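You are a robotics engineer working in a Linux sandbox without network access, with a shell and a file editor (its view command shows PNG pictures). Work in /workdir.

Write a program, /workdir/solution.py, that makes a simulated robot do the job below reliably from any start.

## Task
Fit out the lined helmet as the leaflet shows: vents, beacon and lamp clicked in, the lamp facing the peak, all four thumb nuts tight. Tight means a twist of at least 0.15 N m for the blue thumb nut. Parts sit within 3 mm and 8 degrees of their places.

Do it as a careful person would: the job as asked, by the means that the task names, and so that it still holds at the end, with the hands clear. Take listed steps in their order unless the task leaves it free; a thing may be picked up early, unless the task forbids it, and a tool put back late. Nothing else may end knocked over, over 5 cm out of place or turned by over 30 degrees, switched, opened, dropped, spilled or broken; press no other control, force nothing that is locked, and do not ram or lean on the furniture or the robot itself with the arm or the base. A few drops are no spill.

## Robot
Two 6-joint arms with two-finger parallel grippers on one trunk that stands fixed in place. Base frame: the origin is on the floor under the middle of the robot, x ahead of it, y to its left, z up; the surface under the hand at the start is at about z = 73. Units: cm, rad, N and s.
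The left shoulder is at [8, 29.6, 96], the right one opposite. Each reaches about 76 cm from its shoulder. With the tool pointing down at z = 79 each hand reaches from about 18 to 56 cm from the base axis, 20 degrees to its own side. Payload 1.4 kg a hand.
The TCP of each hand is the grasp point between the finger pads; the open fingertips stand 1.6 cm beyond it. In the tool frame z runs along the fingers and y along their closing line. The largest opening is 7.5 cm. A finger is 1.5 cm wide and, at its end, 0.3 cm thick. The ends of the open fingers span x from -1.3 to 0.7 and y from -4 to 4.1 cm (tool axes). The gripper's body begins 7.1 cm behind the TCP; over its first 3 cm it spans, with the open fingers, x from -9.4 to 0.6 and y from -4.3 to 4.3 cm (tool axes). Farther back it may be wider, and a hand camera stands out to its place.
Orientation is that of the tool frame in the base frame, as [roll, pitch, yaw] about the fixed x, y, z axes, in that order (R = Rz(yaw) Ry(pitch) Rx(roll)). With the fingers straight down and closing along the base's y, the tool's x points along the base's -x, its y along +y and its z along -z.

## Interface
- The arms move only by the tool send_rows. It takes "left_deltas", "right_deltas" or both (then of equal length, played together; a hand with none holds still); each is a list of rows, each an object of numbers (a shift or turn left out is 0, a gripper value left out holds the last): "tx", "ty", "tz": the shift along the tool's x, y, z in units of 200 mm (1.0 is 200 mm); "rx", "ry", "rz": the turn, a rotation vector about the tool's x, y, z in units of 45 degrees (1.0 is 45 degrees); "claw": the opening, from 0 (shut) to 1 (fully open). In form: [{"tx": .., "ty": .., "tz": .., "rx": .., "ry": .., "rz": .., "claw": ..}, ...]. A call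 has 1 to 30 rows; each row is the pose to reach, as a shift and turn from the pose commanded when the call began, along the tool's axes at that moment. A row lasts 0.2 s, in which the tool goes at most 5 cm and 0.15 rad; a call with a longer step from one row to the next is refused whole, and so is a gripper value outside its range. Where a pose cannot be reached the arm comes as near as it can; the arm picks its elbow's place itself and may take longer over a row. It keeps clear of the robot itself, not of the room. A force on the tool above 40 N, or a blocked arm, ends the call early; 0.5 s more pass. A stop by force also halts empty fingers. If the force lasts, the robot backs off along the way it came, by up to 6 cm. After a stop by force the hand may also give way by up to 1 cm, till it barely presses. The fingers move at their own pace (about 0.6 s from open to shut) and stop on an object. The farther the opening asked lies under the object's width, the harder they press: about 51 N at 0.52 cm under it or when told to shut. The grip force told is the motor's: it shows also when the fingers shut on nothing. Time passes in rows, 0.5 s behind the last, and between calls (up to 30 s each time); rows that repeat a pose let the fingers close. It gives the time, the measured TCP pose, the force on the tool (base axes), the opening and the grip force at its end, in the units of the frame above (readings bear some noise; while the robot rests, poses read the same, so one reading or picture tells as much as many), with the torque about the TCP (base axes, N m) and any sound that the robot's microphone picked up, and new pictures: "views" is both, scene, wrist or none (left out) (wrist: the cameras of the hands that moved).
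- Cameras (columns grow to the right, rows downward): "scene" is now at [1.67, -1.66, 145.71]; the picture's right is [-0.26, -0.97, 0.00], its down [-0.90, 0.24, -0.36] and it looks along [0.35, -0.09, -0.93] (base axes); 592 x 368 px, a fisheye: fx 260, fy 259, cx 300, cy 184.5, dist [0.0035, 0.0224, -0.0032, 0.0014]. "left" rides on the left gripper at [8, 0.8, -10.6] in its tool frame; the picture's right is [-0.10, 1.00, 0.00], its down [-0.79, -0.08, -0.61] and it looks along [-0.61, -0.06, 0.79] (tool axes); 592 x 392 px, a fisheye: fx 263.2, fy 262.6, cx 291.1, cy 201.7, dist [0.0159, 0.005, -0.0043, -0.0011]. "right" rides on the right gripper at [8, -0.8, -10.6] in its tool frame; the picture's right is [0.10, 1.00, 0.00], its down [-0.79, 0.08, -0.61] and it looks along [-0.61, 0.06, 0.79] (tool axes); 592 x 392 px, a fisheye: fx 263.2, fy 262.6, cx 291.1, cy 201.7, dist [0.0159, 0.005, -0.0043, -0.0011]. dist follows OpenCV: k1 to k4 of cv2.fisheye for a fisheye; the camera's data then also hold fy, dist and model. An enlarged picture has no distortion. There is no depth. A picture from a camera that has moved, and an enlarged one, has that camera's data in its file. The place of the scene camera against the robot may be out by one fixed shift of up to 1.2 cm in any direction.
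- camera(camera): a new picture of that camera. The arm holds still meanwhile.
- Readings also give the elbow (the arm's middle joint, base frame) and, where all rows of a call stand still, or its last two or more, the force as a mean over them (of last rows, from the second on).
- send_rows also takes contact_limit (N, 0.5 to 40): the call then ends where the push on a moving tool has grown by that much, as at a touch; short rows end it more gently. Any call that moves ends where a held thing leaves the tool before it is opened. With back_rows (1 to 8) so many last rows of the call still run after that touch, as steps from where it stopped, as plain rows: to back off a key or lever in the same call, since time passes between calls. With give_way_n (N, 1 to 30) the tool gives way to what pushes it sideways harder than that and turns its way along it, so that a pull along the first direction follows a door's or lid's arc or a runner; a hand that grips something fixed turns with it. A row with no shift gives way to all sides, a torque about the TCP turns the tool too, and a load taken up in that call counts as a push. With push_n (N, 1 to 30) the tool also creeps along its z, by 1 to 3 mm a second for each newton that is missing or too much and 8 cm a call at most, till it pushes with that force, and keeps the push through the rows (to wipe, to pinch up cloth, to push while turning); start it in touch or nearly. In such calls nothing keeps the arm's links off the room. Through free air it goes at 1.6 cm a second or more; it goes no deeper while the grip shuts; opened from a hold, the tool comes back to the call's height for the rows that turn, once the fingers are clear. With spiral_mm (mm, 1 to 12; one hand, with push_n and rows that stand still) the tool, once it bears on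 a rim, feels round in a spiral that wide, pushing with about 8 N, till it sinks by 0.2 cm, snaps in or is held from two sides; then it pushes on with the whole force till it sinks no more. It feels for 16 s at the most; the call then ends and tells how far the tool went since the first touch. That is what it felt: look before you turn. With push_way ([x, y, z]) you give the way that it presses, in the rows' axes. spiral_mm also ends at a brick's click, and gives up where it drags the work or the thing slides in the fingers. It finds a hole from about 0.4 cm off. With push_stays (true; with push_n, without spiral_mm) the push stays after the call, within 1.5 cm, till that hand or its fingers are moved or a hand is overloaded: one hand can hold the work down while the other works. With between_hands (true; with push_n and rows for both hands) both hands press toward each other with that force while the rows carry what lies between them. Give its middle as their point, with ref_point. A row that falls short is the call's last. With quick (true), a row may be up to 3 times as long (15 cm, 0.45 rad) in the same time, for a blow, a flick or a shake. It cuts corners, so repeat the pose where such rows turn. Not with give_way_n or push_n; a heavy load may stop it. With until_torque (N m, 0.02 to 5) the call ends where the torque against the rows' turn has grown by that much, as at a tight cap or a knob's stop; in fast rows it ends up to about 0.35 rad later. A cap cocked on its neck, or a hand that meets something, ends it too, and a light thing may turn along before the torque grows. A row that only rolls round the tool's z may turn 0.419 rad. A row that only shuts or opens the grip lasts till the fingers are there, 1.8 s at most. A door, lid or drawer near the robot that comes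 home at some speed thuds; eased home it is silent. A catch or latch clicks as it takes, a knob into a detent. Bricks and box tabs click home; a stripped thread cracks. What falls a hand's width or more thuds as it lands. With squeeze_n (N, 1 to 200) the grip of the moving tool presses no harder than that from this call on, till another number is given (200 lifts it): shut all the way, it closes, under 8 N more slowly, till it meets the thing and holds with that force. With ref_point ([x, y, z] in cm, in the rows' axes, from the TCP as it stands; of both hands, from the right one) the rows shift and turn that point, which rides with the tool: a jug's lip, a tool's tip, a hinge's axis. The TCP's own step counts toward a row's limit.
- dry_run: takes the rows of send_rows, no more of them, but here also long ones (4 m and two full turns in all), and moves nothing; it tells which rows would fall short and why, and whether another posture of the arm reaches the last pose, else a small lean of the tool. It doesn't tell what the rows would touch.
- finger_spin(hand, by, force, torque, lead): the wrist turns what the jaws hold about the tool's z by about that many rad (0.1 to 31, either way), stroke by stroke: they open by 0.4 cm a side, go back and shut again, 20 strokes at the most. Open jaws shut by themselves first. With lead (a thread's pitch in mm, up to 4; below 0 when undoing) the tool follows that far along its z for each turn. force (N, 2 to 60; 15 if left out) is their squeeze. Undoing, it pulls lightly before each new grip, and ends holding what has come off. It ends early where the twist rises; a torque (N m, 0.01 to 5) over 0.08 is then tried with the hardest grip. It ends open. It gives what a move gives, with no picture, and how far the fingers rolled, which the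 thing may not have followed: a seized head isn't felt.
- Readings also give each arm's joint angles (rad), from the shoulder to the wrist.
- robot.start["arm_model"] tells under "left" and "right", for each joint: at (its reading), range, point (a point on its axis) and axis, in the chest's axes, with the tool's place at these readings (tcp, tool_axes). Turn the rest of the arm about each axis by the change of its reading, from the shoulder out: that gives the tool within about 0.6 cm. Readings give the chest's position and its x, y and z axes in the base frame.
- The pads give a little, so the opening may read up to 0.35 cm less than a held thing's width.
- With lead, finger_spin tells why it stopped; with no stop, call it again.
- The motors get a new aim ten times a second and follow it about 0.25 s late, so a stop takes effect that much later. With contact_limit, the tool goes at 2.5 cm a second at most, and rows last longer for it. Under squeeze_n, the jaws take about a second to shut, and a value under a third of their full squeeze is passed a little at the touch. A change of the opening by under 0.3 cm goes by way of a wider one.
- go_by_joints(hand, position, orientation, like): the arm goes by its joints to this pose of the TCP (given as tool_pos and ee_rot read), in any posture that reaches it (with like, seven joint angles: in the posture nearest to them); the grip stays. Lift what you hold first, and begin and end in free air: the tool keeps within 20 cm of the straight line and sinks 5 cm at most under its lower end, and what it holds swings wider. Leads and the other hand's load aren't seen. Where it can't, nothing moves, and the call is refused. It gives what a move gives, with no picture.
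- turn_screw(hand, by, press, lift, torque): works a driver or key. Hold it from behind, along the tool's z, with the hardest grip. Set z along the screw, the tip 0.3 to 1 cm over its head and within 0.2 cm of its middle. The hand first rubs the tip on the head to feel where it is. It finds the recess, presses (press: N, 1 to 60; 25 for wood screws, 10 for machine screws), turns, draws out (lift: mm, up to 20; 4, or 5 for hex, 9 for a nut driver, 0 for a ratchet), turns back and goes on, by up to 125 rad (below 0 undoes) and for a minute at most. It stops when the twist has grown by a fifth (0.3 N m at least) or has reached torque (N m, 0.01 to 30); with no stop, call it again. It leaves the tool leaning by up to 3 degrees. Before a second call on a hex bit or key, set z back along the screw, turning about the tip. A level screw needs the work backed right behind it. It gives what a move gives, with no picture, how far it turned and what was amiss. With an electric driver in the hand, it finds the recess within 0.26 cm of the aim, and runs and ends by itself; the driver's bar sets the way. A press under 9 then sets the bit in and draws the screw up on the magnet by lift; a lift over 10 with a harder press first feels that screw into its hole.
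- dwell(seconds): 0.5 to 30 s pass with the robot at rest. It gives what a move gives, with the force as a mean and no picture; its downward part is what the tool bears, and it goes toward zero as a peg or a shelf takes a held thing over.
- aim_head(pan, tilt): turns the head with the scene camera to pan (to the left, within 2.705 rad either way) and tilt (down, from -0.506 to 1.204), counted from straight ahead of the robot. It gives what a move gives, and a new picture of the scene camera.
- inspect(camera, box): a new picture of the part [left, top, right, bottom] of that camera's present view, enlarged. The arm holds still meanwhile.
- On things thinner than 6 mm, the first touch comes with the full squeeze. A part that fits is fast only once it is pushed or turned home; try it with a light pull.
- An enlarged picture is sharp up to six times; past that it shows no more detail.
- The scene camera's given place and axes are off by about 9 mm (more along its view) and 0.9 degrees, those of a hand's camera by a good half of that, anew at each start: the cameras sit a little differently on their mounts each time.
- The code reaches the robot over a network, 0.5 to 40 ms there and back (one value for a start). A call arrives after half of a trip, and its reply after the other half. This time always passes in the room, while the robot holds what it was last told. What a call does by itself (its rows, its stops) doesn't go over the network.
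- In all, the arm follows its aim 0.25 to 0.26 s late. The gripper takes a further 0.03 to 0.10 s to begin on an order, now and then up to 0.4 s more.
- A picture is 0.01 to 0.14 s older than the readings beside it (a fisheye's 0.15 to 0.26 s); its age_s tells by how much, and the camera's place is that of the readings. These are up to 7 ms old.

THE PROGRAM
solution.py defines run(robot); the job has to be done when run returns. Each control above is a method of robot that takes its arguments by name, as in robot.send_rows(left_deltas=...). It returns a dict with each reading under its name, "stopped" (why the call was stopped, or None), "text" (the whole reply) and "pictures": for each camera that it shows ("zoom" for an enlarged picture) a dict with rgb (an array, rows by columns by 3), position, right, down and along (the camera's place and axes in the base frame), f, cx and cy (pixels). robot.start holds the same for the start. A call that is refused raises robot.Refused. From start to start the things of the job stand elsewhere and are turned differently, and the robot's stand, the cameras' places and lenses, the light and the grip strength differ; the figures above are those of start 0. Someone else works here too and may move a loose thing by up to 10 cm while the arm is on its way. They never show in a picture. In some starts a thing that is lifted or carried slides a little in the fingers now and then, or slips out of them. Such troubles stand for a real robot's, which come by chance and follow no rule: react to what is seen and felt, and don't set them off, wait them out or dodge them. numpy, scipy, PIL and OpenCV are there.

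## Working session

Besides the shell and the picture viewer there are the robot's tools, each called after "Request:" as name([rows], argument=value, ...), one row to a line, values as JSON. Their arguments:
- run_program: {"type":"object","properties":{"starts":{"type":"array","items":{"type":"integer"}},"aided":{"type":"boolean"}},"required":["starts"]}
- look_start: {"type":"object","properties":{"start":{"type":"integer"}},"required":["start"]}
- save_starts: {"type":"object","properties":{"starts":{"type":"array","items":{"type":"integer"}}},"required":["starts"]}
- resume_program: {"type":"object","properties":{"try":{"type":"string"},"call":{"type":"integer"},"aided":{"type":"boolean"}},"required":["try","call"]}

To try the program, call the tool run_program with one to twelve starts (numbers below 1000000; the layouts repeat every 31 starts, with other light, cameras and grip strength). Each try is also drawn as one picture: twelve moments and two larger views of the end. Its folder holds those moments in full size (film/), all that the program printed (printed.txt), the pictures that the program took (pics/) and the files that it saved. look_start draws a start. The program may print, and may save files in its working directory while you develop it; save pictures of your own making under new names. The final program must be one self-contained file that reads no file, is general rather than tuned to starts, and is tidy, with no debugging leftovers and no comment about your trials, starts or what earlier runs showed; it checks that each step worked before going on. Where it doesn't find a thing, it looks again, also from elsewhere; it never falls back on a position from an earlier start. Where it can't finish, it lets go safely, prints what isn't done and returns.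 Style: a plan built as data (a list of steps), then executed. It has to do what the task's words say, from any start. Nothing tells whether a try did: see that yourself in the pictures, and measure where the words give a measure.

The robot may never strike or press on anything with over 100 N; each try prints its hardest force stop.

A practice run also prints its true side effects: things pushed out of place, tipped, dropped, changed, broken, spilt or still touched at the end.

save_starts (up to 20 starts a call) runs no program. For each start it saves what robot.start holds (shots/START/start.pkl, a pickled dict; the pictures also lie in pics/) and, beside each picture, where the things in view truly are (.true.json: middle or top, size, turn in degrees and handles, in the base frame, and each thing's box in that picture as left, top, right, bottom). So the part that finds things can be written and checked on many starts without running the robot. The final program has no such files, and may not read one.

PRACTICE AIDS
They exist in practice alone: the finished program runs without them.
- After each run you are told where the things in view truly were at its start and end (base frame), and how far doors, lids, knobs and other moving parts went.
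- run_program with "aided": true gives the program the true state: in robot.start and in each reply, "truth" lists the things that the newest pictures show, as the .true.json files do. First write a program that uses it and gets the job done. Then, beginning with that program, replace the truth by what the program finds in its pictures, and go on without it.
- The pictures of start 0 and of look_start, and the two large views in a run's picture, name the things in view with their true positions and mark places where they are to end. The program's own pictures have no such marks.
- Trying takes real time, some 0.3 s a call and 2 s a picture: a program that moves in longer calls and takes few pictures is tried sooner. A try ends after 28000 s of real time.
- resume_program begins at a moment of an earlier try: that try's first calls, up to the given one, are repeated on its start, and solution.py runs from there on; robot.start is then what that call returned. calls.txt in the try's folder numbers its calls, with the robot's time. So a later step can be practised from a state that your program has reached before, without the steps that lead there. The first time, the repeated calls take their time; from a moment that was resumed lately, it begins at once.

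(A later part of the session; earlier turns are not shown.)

```bash
cd /workdir; cat src/g_*.py
```

```text
# ---------------------------------------------------------------------------- choosing grasps

TIP_CORNERS = np.array([(x, 0, FINGER[0][0]) for x in FINGER[0][1:3]])
SNUG, AMPLE = 0.6, 1.8
REGRASP_COST = 3
SEAT_LEANS = np.array([0, 2, 5, 8])
STROKE_STEP = 7.5
RUN_UP = 0.5


@dataclass(eq=False)
class Seat:
    """A part's place on the helmet, and how far the part goes down from where it first can touch."""
    frame: np.ndarray
    depth: float


@dataclass
class Transfer:
    """One pick and place: the tool's pose in the part, and the part's pose on its seat or on the bench."""
    thing: Thing
    arm: Arm
    grasp: np.ndarray
    width: float
    target: np.ndarray
    to_seat: bool
    cost: float


@dataclass
class Shove:
    """One push along the bench: where the tool starts and how far it goes."""
    arm: Arm
    tool: np.ndarray
    opening: float
    way: np.ndarray
    cost: float


@cache
def grasps(kind):
    """The tool's poses in a part, by grasp and spin, with the grips that they use."""
    found = {}
    for number, grip in enumerate(kind.grips):
        ahead = np.cross(grip.closing, Y if grip.closing is X else X)
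        for side, pitch in product((1, -1), range(0, 360, 5)):
            closing = side * grip.closing
            turn = np.c_[np.cross(closing, ahead), closing, ahead] @ about(Y, pitch)
            place, tips = np.array(grip.centre, float), (TIP_CORNERS - PAD) @ turn[2]
            if turn[2, 2] < -0.3:
                place[2] = max(place[2], grip.band[0] - tips.min())
            elif turn[2, 2] > 0.3:
                place[2] = min(place[2], grip.band[1] - tips.max())
            tool = pose(place, turn) @ pose(-PAD)
            points, radii = hand_balls(grip.width + SNUG)
            if clearances(kind.shape, carry(tool, points), radii, 1).min() > 0.1:
                found.setdefault((number, *(turn[2] if kind.is_round else turn).round(3).ravel()), (tool, grip))
    tools, grips = zip(*found.values())
    return pose(turn=kind.spins) @ np.array(tools)[:, None], grips


def way_back(tool):
    """The way by which the hand comes to the bench and leaves it."""
    return unit(Z - tool[..., :3, 2])


def awkwardness(arm, tools, widths, retreat, obstacles=None):
    """How near poses of the tool come to the arm's limits and to obstacles; infinite where it fails."""
    q, slack = arm.solve(np.array([tools, shifted(tools, retreat)]))
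    slack = slack.min(0)
    cost = np.where(slack > 0.06, 2 * ramp(slack, 0.35, 0.06) ** 2 + 0.5 * angle(tools[:, :3, 2], -Z) ** 2, np.inf)
    if obstacles is not None:
        for angles, spare, least in ((q[0], SNUG, 0.1), (q.mean(0), SNUG, 0.1), (q[1], SNUG, 0.1), (q[0], AMPLE, -9)):
            open_ = np.flatnonzero(np.isfinite(cost))
            room = arm.room(angles[open_], widths[open_] + spare, obstacles, 0.5, caution=3) if len(open_) else 0
            cost[open_] += np.where(room > least, 0.7 * ramp(room, 0.5, max(least, -0.2)), np.inf)
    return cost


def sockets_in_view(arm, tools, widths):
    """How many of the helmet's sockets the hand's camera sees past the fingers."""
    eye = arm.mount[:3, 3]
    sights = carry(inv(tools), [(x, y, SOCKET_HEIGHT) for x, y, _ in SOCKETS]) - eye
    _, y, z = np.moveaxis(eye + sights * (0.6 - eye[0]) / np.minimum(sights[..., :1], -0.1), -1, 0)
    return ((z > 3) | (z > -5) & (np.abs(y) > widths[:, None] / 2 + 1.5 - 0.45 * z)).sum(1)


def grasp_costs(arm, kind, frames, obstacles=None, seat=None):
    """The cost of each grasp and spin of a part, at poses that differ only in place and heading."""
    tools, grips = grasps(kind)
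    widths = np.array([grip.width for grip in grips])
    down = tools[..., :3, :3].swapaxes(-1, -2) @ -frames[0, 2, :3]
    usable = (down[..., 2] > 0.5) & (np.abs(down[..., 1]) < (0.7 if obstacles else 0.4))
    grasp, spin = np.nonzero(usable & np.array([[grip.fits or seat is None] for grip in grips]))
    placed = (frames[:, None] @ tools[grasp, spin]).reshape(-1, 4, 4)
    retreat = 4 * way_back(placed) if seat is None else (seat.depth + 1.2) * Z
    cost = awkwardness(arm, placed, np.tile(widths[grasp], len(frames)), retreat, obstacles)
    cost += 4 * placed[:, 2, 1] ** 2 + np.tile(np.array([grip.cost for grip in grips])[grasp], len(frames))
    if seat is not None:
        rise = np.arcsin(unit(carry(placed, arm.mount[:3, 3]) - frames[0, :3, 3])[:, 2])
        cost += 7 * ramp(rise, 40 * DEG, 10 * DEG) ** 2 + np.where(rise > 10 * DEG, 0, np.inf)
        cost += 1.5 * kind.is_round * ramp(rise, 60 * DEG, 80 * DEG)
        cost += 6 * ramp(sockets_in_view(arm, placed, widths[grasp]), 4, 0) ** 3
    costs = np.full((len(frames), *usable.shape), np.inf)
    costs[:, grasp, spin] = cost.reshape(len(frames), -1)
    return costs


def free_places(bench, thing):
    """Points of the bench, well away from its edges, where a part may be set down to be taken anew."""
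    points = np.array(list(product(np.arange(-15, 13, 2.5), np.arange(-52.5, 50, 2.5), [0.0])))
    points[:, 2] = floor_under(points)
    size = min(thing.kind.radius, 3)
    floors = floor_under(points[:, None] + (size + 0.9) * circle(8))
    points = points[(floors == points[:, 2:]).all(1) & (points[:, 2] <= BOARD_TOP)]
    room = clearances(neighbours(bench, thing), points + 0.7 * Z, size, thing.kind.radius + 1)
    places = []
    for number in np.argsort(norm(points, axis=1) / 100 - room - points[:, 2]):
        if room[number] > 1.2 and all(norm(points[number] - place) > 8 for place in places):
            places.append(points[number])
    return places[:20]


def neighbours(bench, thing):
    return bench.others(thing) + PEGS + SURFACES[2:] + HELMET[:1] + [bench.leaflet]


def lies_free(bench, thing, frame):
    """Whether a part at a pose would lie on one level and clear of everything else."""
    points = carry(frame, thing.kind.hull.points)
    return np.ptp(floor_under(points)) == 0 and clearances(neighbours(bench, thing), points, 0).min() > 1


def plan_transfer(bench, thing, seat):
    """The first transfer of the cheapest chain that brings a part to its seat; its cost is infinite if none does.

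    On a seat that is hard to reach, the part may lean some degrees toward the robot.
    """
    kind, arms = thing.kind, bench.arms
    tools, grips = grasps(kind)
    obstacles = [bench.obstacles(arm, but=thing, parked=True) for arm in arms]

    def checked(frame, seat=None):
        costs = np.vstack([grasp_costs(arm, kind, frame[None], around, seat)[0] for arm, around in zip(arms, obstacles)])
        return costs.min(1), costs.argmin(1)

    def transfer(column, frame, spins, to_seat, cost):
        arm, grasp = divmod(column, len(grips))
        tool = tools[grasp, take_spins[column]]
        target = frame @ tools[grasp, spins[column]] @ inv(tool)
        return Transfer(thing, arms[arm], tool, grips[grasp].width, target, to_seat, cost)

    take, take_spins = checked(thing.frame)
    targets = nudged(seat.frame, np.outer(SEAT_LEANS, np.r_[0, 0, 0, -DEG * Y]))
    fits, fit_spins = map(np.array, zip(*(checked(bench.helmet @ target, seat) for target in targets)))
    fits += SEAT_LEANS[:, None]
    lean, column = np.unravel_index((take + fits).argmin(), fits.shape)
    best, fits = transfer(column, targets[lean], fit_spins[lean], True, (take + fits).min()), fits.min(0)
    places = free_places(bench, thing)
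    if places and best.cost > take.min() + REGRASP_COST + fits.min():
        groups = [np.array([kind.lying(turn, place) for turn in kind.headings(rest, 30) for place in places])
                  for rest in kind.rests]
        frames, spins = np.concatenate(groups), {}
        table = np.block([[grasp_costs(arm, kind, group).min(2) for arm in arms] for group in groups]) + 0.6
        if kind.radius > 3:
            table[[not lies_free(bench, thing, frame) for frame in frames]] = np.inf
        for _ in range(120):
            onward = fits
            for _ in range(3):
                by_way_of = table + REGRASP_COST + (table + onward).min(1, keepdims=True)
                onward = np.minimum(onward, by_way_of.min(0))
            number, column = np.unravel_index((take + by_way_of).argmin(), table.shape)
            cost = take[column] + by_way_of[number, column]
            if cost >= best.cost:
                break
            if number in spins:
                return transfer(column, frames[number], spins[number], False, cost)
            table[number], spins[number] = checked(frames[number])
    return best


def choose_transfer(bench, kind, seat):
    """The transfer of the handiest part of a kind. Those behind the helmet go first, before more is in their way."""
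    things = bench.lying_about(kind)
    behind = [thing for thing in things if thing.middle[0] > 0 and abs(thing.middle[1]) < 22]
    return min((plan_transfer(bench, thing, seat) for thing in behind or things), key=lambda transfer: transfer.cost)


def can_take(bench, thing, shifts):
    """Whether a hand could take a part if it were shifted by so much."""
    frames = shifted(thing.frame, shifts)
    costs = [grasp_costs(arm, thing.kind, frames, bench.obstacles(arm, but=thing, parked=True)) for arm in bench.arms]
    return np.isfinite(np.min(costs, axis=(0, 2, 3)))


def free_run(bench, thing, way):
    """How far a part can slide one way before it meets something or an edge."""
    points, lengths = carry(thing.frame, thing.kind.hull.points[::3]), np.arange(0, 14.1, 0.25)
    floor = floor_under(thing.middle)
    around = neighbours(bench, thing) + WALLS + [solid for solid in SURFACES if solid.bounds[1][2] > floor]
    room = clearances(around, points + lengths[:, None, None] * way, 0, 1).min(1)
    free = (room > min(room[0], 0) - 0.05) & (floor_under(thing.middle + np.outer(lengths + 0.7, way)) == floor)
    return lengths[np.minimum.accumulate(free)].max(initial=0)


def touching(thing, way, probe, turns):
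    """Poses of the tool at which some of its points touch a part from behind, and how poorly each would push."""
    axes, under = np.c_[way, np.cross(Z, way), Z], np.r_[thing.middle[:2], floor_under(thing.middle)]
    part = (carry(thing.frame, thing.kind.points) - under) @ axes
    ahead, aside, up = np.moveaxis(probe @ (np.swapaxes(turns, 1, 2) @ axes), -1, 0)
    lift = 0.5 * thing.middle[2] - 0.5 * under[2] - up.min(1)
    low, lowest = (up + lift[:, None] < height for height in part[:, 2].max() * np.array([1, 0.5]))
    front, foot = (np.where(some, ahead, -np.inf).max(1) for some in (low, lowest))
    face = low & (ahead > front[:, None] - 0.25)
    left, right = np.where(face, aside, -np.inf).max(1), np.where(face, aside, np.inf).min(1)
    places = under + np.c_[part[:, 0].min() - front, -(left + right) / 2, lift] @ axes.T
    return pose(places, turns), ramp(left - right, 1.5, 0.3) + ramp(front - foot, 0.3, 1.5)


def best_shove(bench, arm, thing, shift, probe, opening):
    """Searches the turns of the tool for the best one to shove a part with; the cost is infinite if none does."""
    random, way, obstacles = np.random.default_rng(3), unit(shift), bench.obstacles(arm, but=thing, parked=True)
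    turns = Rotation.random(2000, random_state=random).as_matrix()
    turns = turns[turns[:, 2, 2] < -0.2]
    for spread in (0.12, 0.06, 0.03, 0.015, 0):
        tools, costs = touching(thing, way, probe, turns)
        tools = shifted(tools, np.array([-RUN_UP * way, shift])[:, None])
        q, slack = arm.solve(np.r_[tools, shifted(tools, 3 * way_back(tools))])
        slack, room = slack.min(0), np.full(len(turns), -9.0)
        some = np.argsort(-np.minimum(slack, 0.1), kind="stable")[:400]
        room[some] = arm.room(q[:, some], opening, obstacles, 0.35, caution=3).min(0)
        fault = np.maximum(0.06 - slack, 0) * 5 + np.maximum(0.1 - room, 0)
        costs += ramp(slack, 0.3, 0.06) + ramp(room, 0.35, 0.1) + 50 * fault + 9 * (fault > 0)
        best = np.argsort(costs)[:10]
        turns = np.r_[turns[best], rot(random.normal(0, spread, (120, 3))) @ turns[np.tile(best, 12)]]
    return Shove(arm, tools[0, best[0]], opening, shift + RUN_UP * way, np.inf if fault[best[0]] else costs[best[0]])


def ways_out(bench, thing):
    """Shifts that would bring a part to where it can be taken, the shortest first."""
    ways = circle(12)
    runs = np.array([free_run(bench, thing, way) for way in ways])
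    for length in (0.7, 1.2, 1.8, 2.5, 3.5, 5, 7, 10, 14):
        open_ = np.flatnonzero(runs > 0.75 * length)
        shifts = (ways * np.minimum(runs, length)[:, None])[open_]
        for number in open_[can_take(bench, thing, shifts)] if len(open_) else ():
            yield ways[number] * min(runs[number], length + 0.5)
            runs[number] = 0


def plan_shove(bench, thing):
    """The first shove with the fingertips on the shortest way to where a part can be taken."""
    for shift in ways_out(bench, thing):
        for length in (min(norm(shift), 2.5), 0.8):
            shoves = [best_shove(bench, arm, thing, length * unit(shift), finger_edges(opening), opening)
                      for arm, opening in product(bench.arms, (0, 0.9))]
            best = min(shoves, key=lambda shove: shove.cost)
            if np.isfinite(best.cost):
                return best
    raise Trouble(f"no hand reaches the {thing.kind.name}")


def finger_edges(opening):
    points = np.linspace(FINGER_POINTS[:24], FINGER_POINTS[6:30], 3, endpoint=False).reshape(-1, 3) + Y * opening / 2
    return np.r_[points, points * (1, -1, 1)]


def plan_stroke(bench, nut, seat):
    """The arm that best turns a nut on its stud, and the tool's poses in the nut through one clockwise stroke."""
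    tools, choices = grasps(NUT)[0], []
    for arm in bench.arms:
        costs = grasp_costs(arm, NUT, bench.helmet @ seat.frame[None], bench.obstacles(arm, but=nut, parked=True), seat)[0]
        for count in range(2, 10):
            windows = np.arange(len(ROUND))[:, None] - np.arange(count)
            total = costs[:, windows].mean(2) + 0.3 * costs[:, windows].max(2) + 8 / (count - 1)
            grasp, first = np.unravel_index(total.argmin(), total.shape)
            choices.append((total.min(), arm, pose(turn=about(Z, np.arange(2 * count - 1) * -STROKE_STEP)) @ tools[grasp, first]))
    cost, arm, stroke = min(choices, key=lambda choice: choice[0])
    if not np.isfinite(cost):
        raise Trouble("no hand can turn the thumb nut")
    return arm, stroke
```

```bash
cd /workdir; cat src/h_*.py src/i_*.py
```

```text
# ---------------------------------------------------------------------------- handling parts

def refit(thing, picture, spread, blockers, axes=np.eye(3), start=None):
    """Fits a part near its known pose. The spread holds for its middle."""
    middle = pose(thing.kind.middle)
    fit = fit_edges(moved(thing.kind.vivid, inv(middle)), thing.frame @ middle, picture, spread, axes, blockers,
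                    start=None if start is None else start @ middle)
    return Fit(fit.frame @ inv(middle), fit.support, fit.edges)


def settled(thing, frame):
    """A part's newly found pose, spun like its old one and laid flat where it nearly lies so."""
    kind = thing.kind
    turn = kind.like(frame[:3, :3], thing.frame[:3, :3])
    if norm(rotvec(kind.topple(turn))) < 5 * DEG:
        turn = kind.topple(turn) @ turn
    return pose(carry(frame, kind.middle), turn) @ pose(-kind.middle)


def widest(arm, tool, width, obstacles, most=AMPLE):
    """The widest opening that leaves the fingers room at a pose."""
    openings = width + np.linspace(most, SNUG, 7)
    room = arm.room(np.tile(arm.solve(tool)[0], (7, 1)), openings, obstacles, 0.4)
    return openings[np.argmax(room >= np.minimum(room[-1], 0.4) - 0.03)]


def vantage(bench, arm, thing, tool, opening):
    """A roomy pose of the tool, as near to a given one as may be, from which the hand's camera sees a part."""
    shares = np.linspace(0, 1, 1200)[:, None]
    tools = nudged(tool, np.random.default_rng(4).normal(shares * (0, 0, 8, 0, 0, 0), shares * np.repeat([5, 0.5], 3)))
    q, slack = arm.solve(tools)
    for other in tools[(slack > 0.04) & (arm.room(q, opening, bench.obstacles(arm), 1) > 0.8)]:
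        blockers = bench.screens(arm, other, opening) + bench.others(thing)
        if in_sight(Picture(arm.lens, other @ arm.mount), thing, blockers):
            return other
    return tool


def watch(bench, arm, thing, tool, opening):
    """Brings a hand near a pose and looks at a part from there. Gives the step to how it truly lies."""
    bench.park(but=arm)
    arm.go(vantage(bench, arm, thing, tool, opening), bench.obstacles(arm), opening)
    picture = arm.look(ball(thing.middle, thing.kind.radius + 1.5))
    fit = locate(thing.kind, picture, thing.middle, 1.5, bench.screens(arm) + bench.others(thing))
    if fit.support < 0.45:
        bench.loose.remove(thing)
        bench.survey([ball(thing.middle, 13)], arm)
        return np.full(6, np.inf)
    seen = Thing(thing.kind, settled(thing, fit.frame))
    turn = thing.kind.difference(seen.frame[:3, :3], thing.frame[:3, :3])
    thing.is_exact &= norm(seen.middle - thing.middle) < 1 and turn < 6 * DEG
    if thing.is_exact and fit.support > 0.65:
        arm.calibration.learn([seen.middle], [thing.middle])
        seen.frame = settled(thing, arm.camera @ inv(picture.frame) @ fit.frame)
    before, thing.frame = thing.frame, grounded(thing.kind, seen.frame, arm.camera[:3, 3])
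    return step_between(before, thing.frame)


def shove(bench, thing, leeway):
    """Pushes a part some way toward where it can be taken, if it lies where it was thought to."""
    push = plan_shove(bench, thing)
    arm, lift = push.arm, 3 * way_back(push.tool)
    step = watch(bench, arm, thing, shifted(push.tool, lift), push.opening)
    if norm(step[:3]) < 0.25 + leeway and norm(step[3:]) < 20 * DEG:
        thing.is_exact = False
        arm.go(shifted(push.tool, lift), bench.obstacles(arm))
        arm.glide(push.tool, pace=0.4)
        arm.glide(shifted(push.tool, push.way), pace=0.15)
        arm.back_off(-RUN_UP * unit(push.way))
        arm.back_off(lift)
        thing.frame = shifted(thing.frame, push.way - RUN_UP * unit(push.way))


def approach(bench, transfer, leeway):
    """Brings a hand over a part and looks at it. Tells whether the grasp that was planned will do."""
    arm, thing, opening = transfer.arm, transfer.thing, transfer.width + AMPLE
    tool = thing.frame @ transfer.grasp
    lift = 4 * way_back(tool)
    step = watch(bench, arm, thing, shifted(tool, lift), opening)
    tool = thing.frame @ transfer.grasp
    q, slack = arm.solve(shifted(tool, np.outer([0, 0.5], lift)))
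    room = arm.room(q, transfer.width + SNUG, bench.obstacles(arm, but=thing), 0.5, caution=3)
    if norm(step[:3]) > 0.8 or norm(step[3:]) > 0.15 + leeway or slack.min() < 0.035 or room.min() < 0.05 - leeway / 3:
        return False
    if norm(step_between(arm.tool, shifted(tool, lift)) * np.repeat([1, 10], 3)) > 1.5:
        arm.go(shifted(tool, lift / 2), bench.obstacles(arm))
    return True


def pick(bench, transfer):
    arm, thing, kind = transfer.arm, transfer.thing, transfer.thing.kind
    bench.loose.remove(thing)
    tool = thing.frame @ transfer.grasp
    opening = widest(arm, tool, transfer.width, bench.obstacles(arm))
    arm.glide(shifted(tool, 1.8 * way_back(tool)), opening=opening)
    for stage in range(4):
        picture = arm.look(ball(thing.middle, kind.radius + 0.5))
        blockers = bench.screens(arm) + bench.others(thing) + SURFACES[1:]
        fit = refit(thing, picture, (0.3, 0.3, 0.1, 0.03, 0.03, 0.05), blockers)
        is_hidden = fit.edges < 20
        if fit.support < 0.4 and not is_hidden:
            raise Trouble(f"the {kind.name} has moved")
        frame = thing.frame if is_hidden else settled(thing, fit.frame)
        tool, thing.frame = frame @ transfer.grasp, grounded(kind, frame, picture.eye)
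        gap = carry(tool, PAD) - carry(arm.tool, PAD)
        if stage == 0:
            arm.glide(shifted(tool, 0.05 * Z), pace=0.4)
        elif norm(gap) > 0.17 and stage < 3:
            arm.inch(carry(arm.tool, PAD), gap, [1, 3, 4])
        else:
            break
    arm.grip(0, squeeze=12)
    arm.grip(0)
    if abs(arm.opening + 0.15 - transfer.width) > 0.4:
        arm.grip(opening)
        raise Trouble(f"the fingers missed the {kind.name}")
    arm.load, arm.taken_at = Thing(kind, shifted(inv(transfer.grasp), gap @ arm.tool[:3, :3] * (1, 0, 1))), tool
    arm.back_off(4 * way_back(tool))
    check_load(arm)


def let_go(bench, arm, way):
    arm.glide(arm.tool)
    arm.load = None
    arm.grip(arm.opening + 0.45)
    arm.grip(widest(arm, arm.tool, arm.opening - 0.3, bench.obstacles(arm)) + 0.1)
    arm.back_off(way)


def set_down(bench, arm, tool):
    """Puts the held part on the bench, with the tool as near to a pose as the bench lets it."""
    lowest = np.r_[carry(arm.load.frame, arm.load.kind.points), hand_balls(arm.opening)[0]]
    tool = shifted(tool, -Z * clearances(SURFACES, carry(tool, lowest), 0).min())
    arm.go(shifted(tool, 3.5 * way_back(tool)), bench.obstacles(arm))
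    arm.glide(shifted(tool, 0.6 * Z))
    arm.glide(shifted(tool, -0.1 * Z), pace=0.2)
    thing = Thing(arm.load.kind, tool @ arm.load.frame)
    let_go(bench, arm, 4 * way_back(tool))
    bench.loose.append(thing)


def check_load(arm):
    """Looks how the part sits in the fingers now. A change counts only if it explains the picture clearly better."""
    kind, tool = arm.load.kind, arm.tool
    if arm.opening < 0.5:
        arm.load = None
        raise Trouble(f"the {kind.name} slipped out of the fingers")
    thing, blockers = Thing(kind, tool @ arm.load.frame), fingers(tool, arm.opening)
    picture, spread = arm.look(ball(thing.middle, kind.radius + 0.5)), np.array([0.12, 0.05, 0.12, 0.01, 0.04, 0.01])
    fits = [(0, refit(thing, picture, spread / 1000, blockers, tool[:3, :3])),
            (0.05, refit(thing, picture, spread, blockers, tool[:3, :3]))]
    if fits[1][1].support < 0.75:
        patch = Patch(picture, kind, thing.middle, 1.5, blockers)
        for _, turn in likely_turns(patch, about(tool[:3, 1], range(-60, 61, 6)) @ thing.frame[:3, :3], 4):
            start = pose(picture.eye + patch.range * patch.match(turn)[1] - turn @ kind.middle, turn)
            fits.append((0.17, refit(thing, picture, (0.6, 0.1, 0.6, 0.06, 0.4, 0.06), blockers, tool[:3, :3], start)))
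    fit = max(fits, key=lambda entry: entry[1].support - entry[0])[1]
    if fit.support < 0.4:
        raise Trouble(f"the {kind.name} is not made out in the fingers")
    arm.load.frame = inv(tool) @ fit.frame


# ---------------------------------------------------------------------------- calibration

def fingertips(arm):
    """Where the hand's camera sees the fingertips: pairs of a point of the tool and a ray in the camera's axes."""
    pictures, openings = [], []
    arm.travel(PARKED - 0.55 * np.eye(6)[3], [])
    for opening in (WIDE_OPEN, 1.6, 4.4):
        arm.grip(opening)
        pictures.append(arm.look(carry(arm.tool, [(0.6, y, 1.6) for y in (-5.5, 5.5)])))
        openings.append(arm.opening)
    shades = np.array([cv2.GaussianBlur(picture.rgb.mean(2), (0, 0), 1) for picture in pictures])
    behind, pairs = shades.max(0), []
    for picture, shade, opening in zip(pictures, shades, openings):
        black = np.median(shade[shade < 0.75 * behind])
        mask = (shade < (behind + black) / 2) & (shade < 0.85 * behind)
        _, labels, stats, middles = cv2.connectedComponentsWithStats(mask.astype(np.uint8))
        largest = np.argsort(-stats[1:, cv2.CC_STAT_AREA])[:2] + 1
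        for side, label in zip((-1, 1), sorted(largest, key=lambda label: middles[label, 0])):
            rows, columns = np.nonzero(labels == label)
            pixel = np.array([columns[rows < rows.min() + 2].mean(), rows.min() - 0.5])
            pairs.append(((0.6, side * (opening / 2 + 0.18), 1.6), picture.rays(pixel) @ picture.frame[:3, :3]))
    return np.array(pairs)


class Calibration:
    """Learns the errors of an arm's readings and of its camera's mount from what that camera sees."""
    SPREAD = np.repeat([0.6, 0.012, 0.035, 1, 0.015, 0.003], [3, 3, 6, 3, 4, 2])

    def __init__(self, arm, stand):
        self.arm, self.stand, self.tips = arm, stand, fingertips(arm)
        self.errors, self.sights = np.zeros(len(self.SPREAD)), np.zeros((0, 12))
        self.learn([], [])

    def misfit(self, errors):
        arm, (joints, seen, true) = self.arm, np.split(self.sights, (6, 9), axis=1)
        arm.mount, arm.offsets, arm.sag = nudged(MOUNTS[arm.name], errors[:6]), errors[6:12], errors[15:19]
        arm.stand = nudged(np.eye(4), np.r_[errors[12:15], errors[19:], 0]) @ self.stand
        gaps = [errors / self.SPREAD / 2, (unit(carry(inv(arm.mount), self.tips[:, 0])) - self.tips[:, 1]) / 0.001]
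        if len(joints):
            gaps.append((carry(arm.tool_at(joints) @ arm.mount, seen[:, None])[:, 0] - true) / 0.1)
        return np.concatenate(gaps, axis=None)

    def learn(self, seen, true):
        """Takes in that some points, as the camera now sees them, truly lie elsewhere."""
        for point, place in zip(seen, true):
            self.sights = np.vstack([self.sights, np.r_[self.arm.joints, carry(inv(self.arm.camera), point), place]])
        self.errors = least_squares(self.misfit, self.errors, x_scale=self.SPREAD, loss="soft_l1").x
        self.misfit(self.errors)


def spread_out(points, count):
    """The numbers of some points that lie far apart, beginning with the one in the middle."""
    chosen = [norm(points - points.mean(0), axis=1).argmin()]
    while len(chosen) < min(count, len(points)):
        chosen.append(norm(points[:, None] - points[chosen], axis=2).min(1).argmax())
    return chosen


def calibrate(bench, name):
    """Shows a hand's camera its fingers, the helmet from several sides and parts all over the bench."""
    arm, views = next(arm for arm in bench.arms if arm.name == name), 0
    arm.calibration = Calibration(arm, bench.stand)
    choices, steep = viewpoints(arm, CROWN + 2 * Y, bench.obstacles(arm), (21, 30), 5, count=8000)
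    choices = choices[steep > min(0.55, np.median(steep))]
    choices, marks = choices[spread_out(choices / (choices.std(0) + 0.05), 14)], CROWN + 18 * circle(3)
    for q in [choices[0], *sorted(choices[1:7], key=lambda q: q[5]), *choices[7:]]:
        arm.travel(q, bench.obstacles(arm), WIDE_OPEN)
        arm.rest()
        picture, doubt = arm.look(CROWN + 2 * Y + 9.5 * circle(12)), 1 if views < 2 else 0.5
        fit = seek_helmet(picture, np.eye(4), np.repeat([1.3, 0.035], 3) * doubt, fingers(arm.tool, arm.opening))
        if fit.support > 0.55 and fit.edges > 120:
            arm.calibration.learn(carry(fit.frame, marks), marks)
            views += 1
        if views == 7:
            break
    if views < 4:
        raise Trouble(f"the {name} hand's camera does not make out the helmet")
    things = [thing for thing in bench.loose if thing.is_exact and arm.side * thing.middle[1] < 10]
    for number in spread_out(np.array([CROWN, *(thing.middle for thing in things)]), 5):
        if number:
            thing = things[number - 1]
            choices, steep = viewpoints(arm, thing.middle, bench.obstacles(arm), (17, 22), 2.5)
            if len(choices) and thing in bench.loose:
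                watch(bench, arm, thing, arm.tool_at(choices[np.abs(steep - 0.75).argmin()]), WIDE_OPEN)
    bench.park()


# ---------------------------------------------------------------------------- fitting parts

THREAD_LENGTH = 0.47
TIGHT, IDLE_TWIST = 0.15, 0.04


def sight_helmet(bench, arm, focus, blockers=()):
    """Where the hand's camera finds the helmet, and the picture, which also shows a point of it."""
    picture = arm.look(carry(bench.helmet, np.r_[ball(focus, 2), CROWN + circle(8) * (6.5, 5, 0)]))
    blockers = [*blockers, *fingers(arm.tool, arm.opening), *(moved(arm.load.shape, arm.tool) if arm.load else [])]
    fit = refind_helmet(picture, bench.helmet, bench.fitted, (0.15, 0.15, 0.1, 0.003, 0.003, 0.008), blockers)
    if fit.edges < 25:
        return bench.helmet, picture
    if fit.support < 0.4:
        raise Trouble("the helmet is not made out from the hand")
    if fit.support > 0.6 and fit.edges > 200:
        bench.helmet = levelled(fit.frame)
    return fit.frame, picture


def offset(bench, arm, target):
    """From the held part to its place on the helmet, as the hand's camera sees it."""
    helmet, _ = sight_helmet(bench, arm, target[:3, 3])
    return (helmet @ target - arm.tool @ arm.load.frame)[:3, 3]


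def line_up(bench, arm, target, depth):
    """Brings the held part just over its seat, then lowers it into the mouth with the shoulder alone."""
    arm.glide(shifted(bench.helmet @ target, (depth + 0.45) * Z) @ inv(arm.load.frame), pace=0.4)
    for tolerance in (0.05, 0.06, 0.07, 0.08, 0.09, 0.1, 0.12, np.inf):
        gap = offset(bench, arm, target) + depth * Z
        place = carry(arm.tool, arm.load.frame[:3, 3])
        rise = arm.levers(place)[1] / arm.levers(place)[1, 2]
        aside = gap - rise * gap[2]
        if gap[2] > -0.06 and tolerance < 1:
            arm.inch(place, rise * (gap[2] + 0.35), [1])
        elif norm(aside) > tolerance:
            arm.inch(place, aside, [1, 3, 4])
        else:
            break
    arm.inch(place, rise * (gap[2] - 0.35), [1])


def lower_in(bench, arm, target, depth, height):
    """Feeds the held part into its seat till it stands no higher than so far over it. Gives the way that is left."""
    for aside in (np.zeros(3), np.zeros(3), *0.15 * circle(5)):
        check_load(arm)
        line_up(bench, arm, shifted(target, aside), depth)
        gap, stirs = offset(bench, arm, target), 0
        while stirs < 3:
            arm.glide(shifted(arm.tool, np.maximum(gap, (-9, -9, -0.6))), pace=0.2, press=1)
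            before, gap = gap, offset(bench, arm, target)
            if gap[2] > -height and norm(gap[:2]) < 0.25:
                return gap
            if gap[2] < before[2] + 0.2:
                stirs += 1
                loop = circle(8) * (0.1 + 0.08 * stirs) + gap * (1, 1, 0)
                arm.follow(shifted(arm.tool, loop), press=1.5)
        arm.back_off((gap[2] + depth + 1) * Z)
    raise Trouble(f"the {arm.load.kind.name} does not go into its seat")


def leave_fitted(bench, arm, frame, play):
    """Lets go of a part on the helmet and checks that it stays so near to a pose. If not, it counts as loose."""
    thing = Thing(arm.load.kind, frame)
    let_go(bench, arm, 2.5 * Z)
    bench.fitted.append(thing)
    seen, helmet = measure(bench, arm, thing, (0.2, 0.2, 0.1, 0.05, 0.05, 0.05))
    if norm((seen - frame)[:3, 3]) > play or thing.kind.difference(seen[:3, :3], frame[:3, :3]) > 12 * DEG:
        bench.fitted.remove(thing)
        bench.loose.append(Thing(thing.kind, helmet @ seen))
        raise Trouble(f"the {thing.kind.name} does not sit right")


def measure(bench, arm, thing, spread):
    """The pose of a fitted part on the helmet, and the helmet's pose, as the hand's camera sees them."""
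    bench.fitted.remove(thing)
    try:
        helmet, picture = sight_helmet(bench, arm, thing.middle, [thing.hull.moved(bench.helmet)])
    finally:
        bench.fitted.append(thing)
    fit = refit(Thing(thing.kind, helmet @ thing.frame), picture, spread,
                fingers(arm.tool, arm.opening) + moved(bench.tall_things(but=thing), helmet @ inv(bench.helmet)))
    if fit.support < 0.35:
        raise Trouble(f"the {thing.kind.name} is not seen in its place")
    return inv(helmet) @ fit.frame, helmet


def click_in(bench, arm, target, seat):
    """Presses a vent, the beacon or the lamp home, harder and harder till it is heard to snap."""
    for forces in ((9, 13, 17), (11, 15, 20)):
        arm.heard = ""
        gap = lower_in(bench, arm, target, seat.depth, seat.depth - 0.05)
        home = shifted(arm.tool, gap)
        for force in forces:
            if "snap" not in arm.heard:
                arm.glide(home, pace=0.2, press=force)
        arm.glide(shifted(home, (arm.tool - home)[:3, 3]))
        if "snap" in arm.heard:
            return leave_fitted(bench, arm, seat.frame, 0.35)
        arm.back_off((seat.depth + 0.7) * Z)
    raise Trouble(f"the {arm.load.kind.name} did not click in")


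def put_on_studs(bench, arm, target, seat):
    """Lays the rail or the peak over its two studs."""
    gap = lower_in(bench, arm, target, seat.depth, 0.5)
    arm.glide(shifted(arm.tool, gap), pace=0.2, press=1)
    leave_fitted(bench, arm, seat.frame, 0.6)


def start_nut(bench, arm, target, seat):
    """Sets a thumb nut on its stud."""
    lower_in(bench, arm, target, seat.depth, (THREAD_LENGTH + seat.depth) / 2)
    leave_fitted(bench, arm, shifted(seat.frame, THREAD_LENGTH * Z), 0.6)


def tighten(bench, seat):
    """Runs a thumb nut down stroke by stroke, till it twists back clearly harder than is asked for."""
    nut, spread = bench.fitted_at(seat), (0.03, 0.03, 0.2, 0.03, 0.03, 0.03)
    arm, stroke = plan_stroke(bench, nut, seat)
    bench.park(but=arm)
    tools, last = bench.helmet @ seat.frame @ stroke, len(stroke) - 1
    opening = min(widest(arm, tool, 2.2, bench.obstacles(arm, but=nut), 1.4) for tool in tools)
    arm.go(shifted(tools[0], (seat.depth + 1.2) * Z), bench.obstacles(arm), opening)
    for _ in range(16):
        seen, helmet = measure(bench, arm, nut, spread)
        height = seen[2, 3] - seat.frame[2, 3]
        nut.frame = shifted(seat.frame, np.clip(height, 0, THREAD_LENGTH) * Z)
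        tools = helmet @ pose(seen[:3, 3]) @ stroke
        arm.glide(tools[0], pace=0.4)
        for _ in range(round(np.clip(7 * height, 0.7, 1.5) * 360 / (last * STROKE_STEP))):
            arm.grip(0)
            at, twist, press = 0, 0, 2 * (height > THREAD_LENGTH - 0.07)
            while at < last and twist < 2 * TIGHT:
                onward = min(at + (last if height > 0.22 else 4 if twist < 0.7 * TIGHT else 1), last)
                arm.follow(tools[at + 1:onward + 1], press=press)
                at, twist = onward, arm.twist() - IDLE_TWIST
            if twist >= 2 * TIGHT and height <= 0.22:
                let_go(bench, arm, 2.5 * Z)
                if measure(bench, arm, nut, spread)[0][2, 3] > seat.frame[2, 3] + 0.2:
                    raise Trouble("the thumb nut is stuck above its seat")
                return
            if press:
                arm.glide(arm.tool)
            arm.grip(opening)
            arm.follow(tools[at - 1::-1])
            if twist > 3 * TIGHT:
                break
    raise Trouble("the thumb nut does not get tight")
```

```bash
cd /workdir; cat src/j_*.py; cat dev/dbg.py; cat tools/hard.py; cat /tmp/a.py
```

```text
# ---------------------------------------------------------------------------- the job

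def fetch(bench, kind, seat):
    """Takes up a part for a seat, after seeking it or shoving it within reach if need be."""
    for count in range(20):
        if bench.missing(kind):
            search(bench, [kind])
        transfer, leeway = choose_transfer(bench, kind, seat), 0.07 * (count % 5)
        if np.isinf(transfer.cost):
            shove(bench, transfer.thing, leeway)
        elif approach(bench, transfer, leeway):
            pick(bench, transfer)
            return transfer
    raise Trouble(f"no hand can take the {kind.name}")


def install(bench, kind, seat, finish):
    """Fetches a part, setting it down and taking it anew as often as needed, and puts it in its seat."""
    for _ in range(6):
        transfer = fetch(bench, kind, seat)
        arm = transfer.arm
        if transfer.to_seat:
            over = shifted(bench.helmet @ transfer.target, (seat.depth + 1.1) * Z)
            arm.go(over @ inv(arm.load.frame), bench.obstacles(arm))
            return finish(bench, arm, transfer.target, seat)
        set_down(bench, arm, transfer.target @ inv(arm.load.frame))
    raise Trouble(f"the {kind.name} could not be brought into a grasp that fits")


def fit_part(bench, kind, seat, finish):
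    if not bench.fitted_at(seat):
        install(bench, kind, seat, finish)
    if kind is NUT:
        tighten(bench, seat)


def check_over(bench):
    """Looks at the finished helmet and fits again whatever has come off."""
    look_round(bench)
    for step in PLAN:
        if step.skill is fit_part and not bench.fitted_at(step.details[1]):
            fit_part(bench, *step.details)


@dataclass
class Step:
    title: str
    skill: object
    details: tuple


def fitting(title, kind, place, depth, finish):
    return Step(title, fit_part, (kind, Seat(pose(place, about(Z, 0 if kind.is_round else -90)), depth), finish))


PLAN = [
    Step("find the helmet and the parts", look_round, ()),
    Step("learn where the left hand truly is", calibrate, ("left",)),
    Step("learn where the right hand truly is", calibrate, ("right",)),
    fitting("click in the far front vent", VENT, (5.2, -2.8, 14.24), 0.78, click_in),
    fitting("click in the far rear vent", VENT, (5.2, 3.2, 14.24), 0.78, click_in),
    fitting("click in the near front vent", VENT, (-5.2, -2.8, 14.24), 0.78, click_in),
    fitting("click in the near rear vent", VENT, (-5.2, 3.2, 14.24), 0.78, click_in),
    fitting("click in the beacon", BEACON, (0, 9.4, 14.24), 0.78, click_in),
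    fitting("lay the rail on its studs", RAIL, (0, 0, 14.8), 1.8, put_on_studs),
    fitting("screw the rail's rear thumb nut tight", NUT, (0, 4.2, 15.7), 0.9, start_nut),
    fitting("screw the rail's front thumb nut tight", NUT, (0, -4.2, 15.7), 0.9, start_nut),
    fitting("lay the peak on its studs", PEAK, (0, -9, 13), 2.1, put_on_studs),
    fitting("screw the peak's far thumb nut tight", NUT, (3.8, -9, 14.2), 0.9, start_nut),
    fitting("screw the peak's near thumb nut tight", NUT, (-3.8, -9, 14.2), 0.9, start_nut),
    fitting("click in the lamp, facing the peak", LAMP, (0, 0, 15.78), 0.72, click_in),
    Step("check that every part is in its place", check_over, ()),
]


def make_safe(bench):
    """Frees both hands, puts what they hold back on the bench and parks them."""
    for arm in bench.arms:
        arm.rest()
        if arm.opening < 0.5:
            arm.load = None
        elif not arm.load and arm.is_gripping:
            arm.grip(arm.opening + 1)
        obstacles = bench.obstacles(arm)
        if arm.room(arm.joints, arm.opening, obstacles) < 1:
            arm.back_off(3 * (Z if carry(arm.tool, PAD)[2] > 12 else way_back(arm.tool)))
        arm.anchor()
        if arm.load:
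            set_down(bench, arm, arm.taken_at)
    bench.park()


def carry_out(bench, step, attempts=6):
    """Does a step, after each mishap from a fresh look. Tells whether it got done."""
    for attempt in range(attempts):
        try:
            if attempt:
                make_safe(bench)
                look_round(bench)
            step.skill(bench, *step.details)
            return True
        except Exception as trouble:
            print(f"{step.title}: {trouble}")
    return False


def run(robot):
    bench = Bench(robot)
    for number, step in enumerate(PLAN):
        if not carry_out(bench, step):
            print("Not done: " + "; ".join(left.title for left in PLAN[number:]))
            break
    carry_out(bench, Step("clear the hands", make_safe, ()))
import time, pickle, traceback, sys
cv2.setNumThreads(1)
np.set_printoptions(suppress=True,precision=2,linewidth=200,legacy='1.25')
_LOG=open('log.txt','w'); _N=[0,0,0.]; _T0=time.process_time()
def log(*a): print(f'[{_N[1]} t{_N[2]:.0f} c{time.process_time()-_T0:.0f}]',*a,file=_LOG,flush=True)
_CALLS=[]; _ARMS=[]
class Spy:
    def __init__(s,r): s._r=r; s.start=r.start; s.Refused=r.Refused; s.last=r.start; s.truth=r.start.get('truth')
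    def __getattr__(s,n):
        def f(**kw):
            x=getattr(s._r,n)(**kw); _N[1]+=1; _N[2]=x.get('t',_N[2]); s.last=x
            _CALLS.append((_N[1],n,{k:v for k,v in x.items() if k not in ('pictures','text','truth')},[a.aim for a in _ARMS]))
            if x.get('truth'): s.truth=x['truth']
            if x.get('stopped'): log('STOP',x['stopped'])
            extra=[l for l in x['text'].split('\n') if any(w in l.lower() for w in ('sound','click','thud','leant','crack','heard','reach','slid','slip'))]
            if extra: log('TEXT',extra)
            return x
        return f
def overlay(p,shape,T,name,blockers=(),size=400):
    P,n,a,b=outline(moved(shape,T),p,blockers)
    if len(P)<3: im=cv2.resize(p.rgb,(size,size))
    else:
        u=p.project(P); c=(u.min(0)+u.max(0))/2; k=size/(np.ptp(u,axis=0).max()*1.3+30)
        im=cv2.warpAffine(p.rgb,np.c_[np.eye(2)*k,size/2-k*c],(size,size),flags=cv2.INTER_CUBIC)
        for x in (u-c)*k+size/2: cv2.circle(im,tuple(int(v) for v in (x*8).round()),7,(0,255,0),-1,cv2.LINE_AA,3)
    cv2.putText(im,f'{_N[0]} {name}',(4,14),0,.5,(255,0,255),1); cv2.imwrite(f'o{_N[0]:03d}.jpg',im[:,:,::-1]); _N[0]+=1; return f'o{_N[0]-1}'
def wrap(name):
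    def deco(g):
        if '.' in name: c,m=name.split('.'); c=globals()[c]; f=getattr(c,m); setattr(c,m,lambda *a,**k:g(f,*a,**k))
        else: f=globals()[name]; globals()[name]=lambda *a,**k:g(f,*a,**k)
    return deco
def desc(kind,T): return f"{kind.name} {carry(T,kind.middle)} tilt {angle(T[:3,2],Z)/DEG:.0f} yaw {np.arctan2(T[1,0],T[0,0])/DEG:.0f}"
def dd(s): return np.r_[s[:3],s[3:]/DEG]
@wrap('locate')
def _(f,kind,picture,point,search,blockers):
    r=f(kind,picture,point,search,blockers); log('locate',desc(kind,r.frame),f'sup {r.support:.2f} n{r.edges}',overlay(picture,kind.shape,r.frame,f'{kind.name} {r.support:.2f}',blockers)); return r
@wrap('is_gone')
def _(f,thing,picture,blockers,least=.75):
    r=f(thing,picture,blockers,least)
    if in_sight(picture,thing,blockers): log(' still',thing.kind.name,thing.middle,least,round(Patch(picture, thing.kind, thing.middle, 0.5, blockers).match(thing.frame[:3, :3])[0],2),'GONE' if r else '')
    return r
@wrap('plan_shove')
def _(f,bench,thing):
    r=f(bench,thing); log('SHOVE',desc(thing.kind,thing.frame),r.arm.name,r.way,r.opening,f'cost {r.cost:.1f}'); return r
@wrap('search')
def _(f,bench,kind):
    log('SEARCH',kind.name); return f(bench,kind)
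@wrap('vantage')
def _(f,bench,arm,thing,tool,opening):
    r=f(bench,arm,thing,tool,opening)
    if r is tool or norm(r-tool)>1e-6: log(' vantage','NONE' if r is tool else dd(step_between(tool,r)))
    return r
@wrap('fetch')
def _(f,bench,*a):
    save((bench,_STEP[0])); return f(bench,*a)
_STEP=[0]
@wrap('seek_helmet')
def _(f,picture,guess,spread,blockers=()):
    r=f(picture,guess,spread,blockers); log('seek_helmet',dd(step_between(guess@pose(CROWN),r.frame@pose(CROWN))),f'sup {r.support:.2f} n{r.edges}',overlay(picture,HELMET,r.frame,f'helmet {r.support:.2f}',blockers)); return r
@wrap('Calibration.learn')
def _(f,c,seen,true):
    f(c,seen,true); r=c.misfit(c.errors)[39:].reshape(-1,3)*.1
    if len(seen): log('learn',c.arm.name,np.mean(true,0),'err',np.mean(seen,0)-np.mean(true,0),'after',r[-len(seen):].mean(0),'rms',r.std().round(3))
@wrap('plan_transfer')
def _(f,bench,thing,seats):
    r=f(bench,thing,seats)
    if np.isinf(r.cost): log('PLAN none',desc(thing.kind,thing.frame)); return r
    T=thing.frame@r.grasp; U=r.target@r.grasp; pit=lambda T:np.arctan2(-T[2,0],-T[2,2])/DEG
    log('PLAN',desc(thing.kind,thing.frame),r.arm.name,f'w{r.width} cost {r.cost:.1f} pitch {pit(T):.0f}->{pit(U):.0f}','seat' if r.to_seat else 'REST',desc(thing.kind,r.target)); return r
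@wrap('refit')
def _(f,thing,picture,spread,blockers,axes=np.eye(3),start=None):
    r=f(thing,picture,spread,blockers,axes,start); m=pose(thing.kind.middle); log(' refit',dd(np.kron(np.eye(2),axes.T)@step_between(thing.frame@m,r.frame@m)),f'sup {r.support:.2f} n{r.edges}',overlay(picture,thing.kind.shape,r.frame,f'refit {r.support:.2f}',blockers)); return r
@wrap('refind_helmet')
def _(f,picture,guess,fitted,spread,blockers=()):
    r=f(picture,guess,fitted,spread,blockers)
    log(' helmet',dd(step_between(guess@pose(CROWN),r.frame@pose(CROWN))),f'sup {r.support:.2f} n{r.edges}',overlay(picture,HELMET+[s for t in fitted for s in t.shape],r.frame,f'helmet {r.support:.2f}',blockers))
    return r
@wrap('offset')
def _(f,b,a,t):
    r=f(b,a,t); log(' offset',r,'F',a.wrench[:3]); return r
@wrap('Arm.inch')
def _(f,arm,point,shift,joints):
    p=carry(inv(arm.tool),point); r=f(arm,point,shift,joints); log(' inch',np.array(shift),'got',carry(arm.tool,p)-point); return r
@wrap('Arm.grip')
def _(f,arm,*a,**k):
    r=f(arm,*a,**k)
    if not _TW: log(' grip',np.round(a,1),k,arm.opening)
_TW=[]
@wrap('Arm.twist')
def _(f,arm):
    r=f(arm)
    if _TW[-1][0]!=_N[1]: _TW.append((_N[1],r,arm.side,arm.joints,arm.aim,arm.wrench,arm.opening))
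    return r
@wrap('measure')
def _(f,b,a,thing,spread):
    r=f(b,a,thing,spread); log('measure',thing.kind.name,r[0][:3,3],f'tilt {angle(r[0][:3,2],Z)/DEG:.0f}','tw',' '.join(f'{100*t[1]:.0f}' for t in _TW[measure.k:])); measure.k=len(_TW); return r
measure.k=0
@wrap('plan_stroke')
def _(f,*a):
    arm,S=f(*a); log('STROKE',arm.name,(len(S)-1)*7.5,'pitch',round(np.arctan2(-S[0,2,0],-S[0,2,2])/DEG)); return arm,S
@wrap('tighten')
def _(f,*a):
    save((a[0],_STEP[0])); _TW.append((0,0)); measure.k=1
    try: f(*a)
    finally: log('END tw',' '.join(f'{100*t[1]:.0f}' for t in _TW[measure.k:])); pickle.dump(_TW[1:],open(f'tw{_N[1]}.pkl','wb')); _TW.clear()
@wrap('carry_out')
def _(f,bench,step,**k):
    n=[i for i,s in enumerate(PLAN) if s is step]; log('STEP',step.title)
    if n and n[0]>2: save((bench,n[0])); _STEP[0]=n[0]
    if step.skill.__name__=='calibrate': step.skill=calibrate
    return f(bench,step,**k)
_print=print
def print(*a,**k):
    if not k: log('PRINT',*a)
    if not k and sys.exc_info()[0] not in (None,Trouble): log('CRASH',traceback.format_exc())
    if k or 'NOT DONE' in a: _print(*a,**k)
RESUME=STOP=None
@wrap('run')
def _(f,robot):
    global Bench,PLAN
    robot=Spy(robot)
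    try:
        b,n=restore(RESUME,robot) if RESUME else (Bench(robot),0); skip=[]; _ARMS[:]=b.arms
        for k,step in list(enumerate(PLAN))[n:STOP]:
            if k not in skip and not carry_out(b,step,attempts=4):
                print('NOT DONE',step.title); skip+={8:[9,10,14],11:[12,13]}.get(k,[])+[15]
                if k<3: break
                carry_out(b,Step("clear the hands",make_safe,()))
        carry_out(b,Step("clear the hands",make_safe,()))
    except BaseException: log('CRASH',traceback.format_exc()); raise
    log('FIN'); pickle.dump(_CALLS,open('calls.pkl','wb'))
_KINDS={k.name:k for k in (VENT,BEACON,NUT,LAMP,RAIL,PEAK)}
def save(obj,name=None):
    class P(pickle.Pickler):
        def persistent_id(s,o):
            if isinstance(o,Kind): return o.name
            if isinstance(o,Spy): return 'robot'
            if isinstance(o,type) and globals().get(o.__name__) is o and o.__module__==Kind.__module__: return 'class '+o.__name__
    with open(name or f'ck{_N[1]}.pkl','wb') as f: P(f).dump((obj,_N))
def restore(path,robot):
    class U(pickle.Unpickler):
        def persistent_load(s,n): return robot if n=='robot' else globals()[n[6:]] if n.startswith('class ') else _KINDS[n]
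    obj,n=U(open(path,'rb')).load(); _N[:]=n; return obj
exec(open('/workdir/tools/off.py').read())
def up(k,x,y,z=0): return Thing(k,k.lying(np.eye(3),np.array([x,y,z])))
def cases():
    for s,t in [(1,up(VENT,16.5,7.6)),(2,up(VENT,16.9,3.9)),(2,up(NUT,15.5,-7.7)),(3,up(NUT,14.4,-0.8)),(7,up(VENT,15.07,4.7)),(9,BEACON),(12,up(VENT,13.9,-5.9)),(12,up(NUT,-19.8,-31.7)),(13,up(NUT,-20.8,-38.4)),(13,up(NUT,-20.3,-6.6)),(14,up(VENT,16.3,9.1)),(14,up(VENT,11.9,30.4,1.2)),(14,RAIL),(15,up(VENT,13.8,-4.1))]:
        b=restore(sorted(glob.glob(f'/workdir/runs/019_start{s}/ck*.pkl'))[0])[0]
        if isinstance(t,Kind): t=b.lying_about(t)[0]
        b.loose=[o for o in b.loose if norm(o.middle-t.middle)>2 and o.middle[2]>0]+[t]; yield s,b,t
def seat_of(k): return [s.details[1] for s in PLAN[3:-1] if s.details[0] is k][0]
exec(open('/workdir/tools/hard.py').read())
for s,b,t in cases():
    o=[]; t0=time.time(); m=t.middle
    for i in range(7):
        if can_take(b,t,np.zeros((1,3)))[0]: o.append(f'OK {plan_transfer(b,t,seat_of(t.kind)).cost:.1f}'); break
        try: v=plan_shove(b,t)
        except Trouble as e: o.append('NONE'); break
        o.append(f'{v.arm.name[0]}{v.way[:2]}o{v.opening}c{v.cost:.1f}t{angle(v.tool[:3,2],-Z)/DEG:.0f}'); t.frame=shifted(t.frame,v.way-.5*unit(v.way))
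    print(s,t.kind.name,m[:2],*o,f'{time.time()-t0:.0f}s')
```

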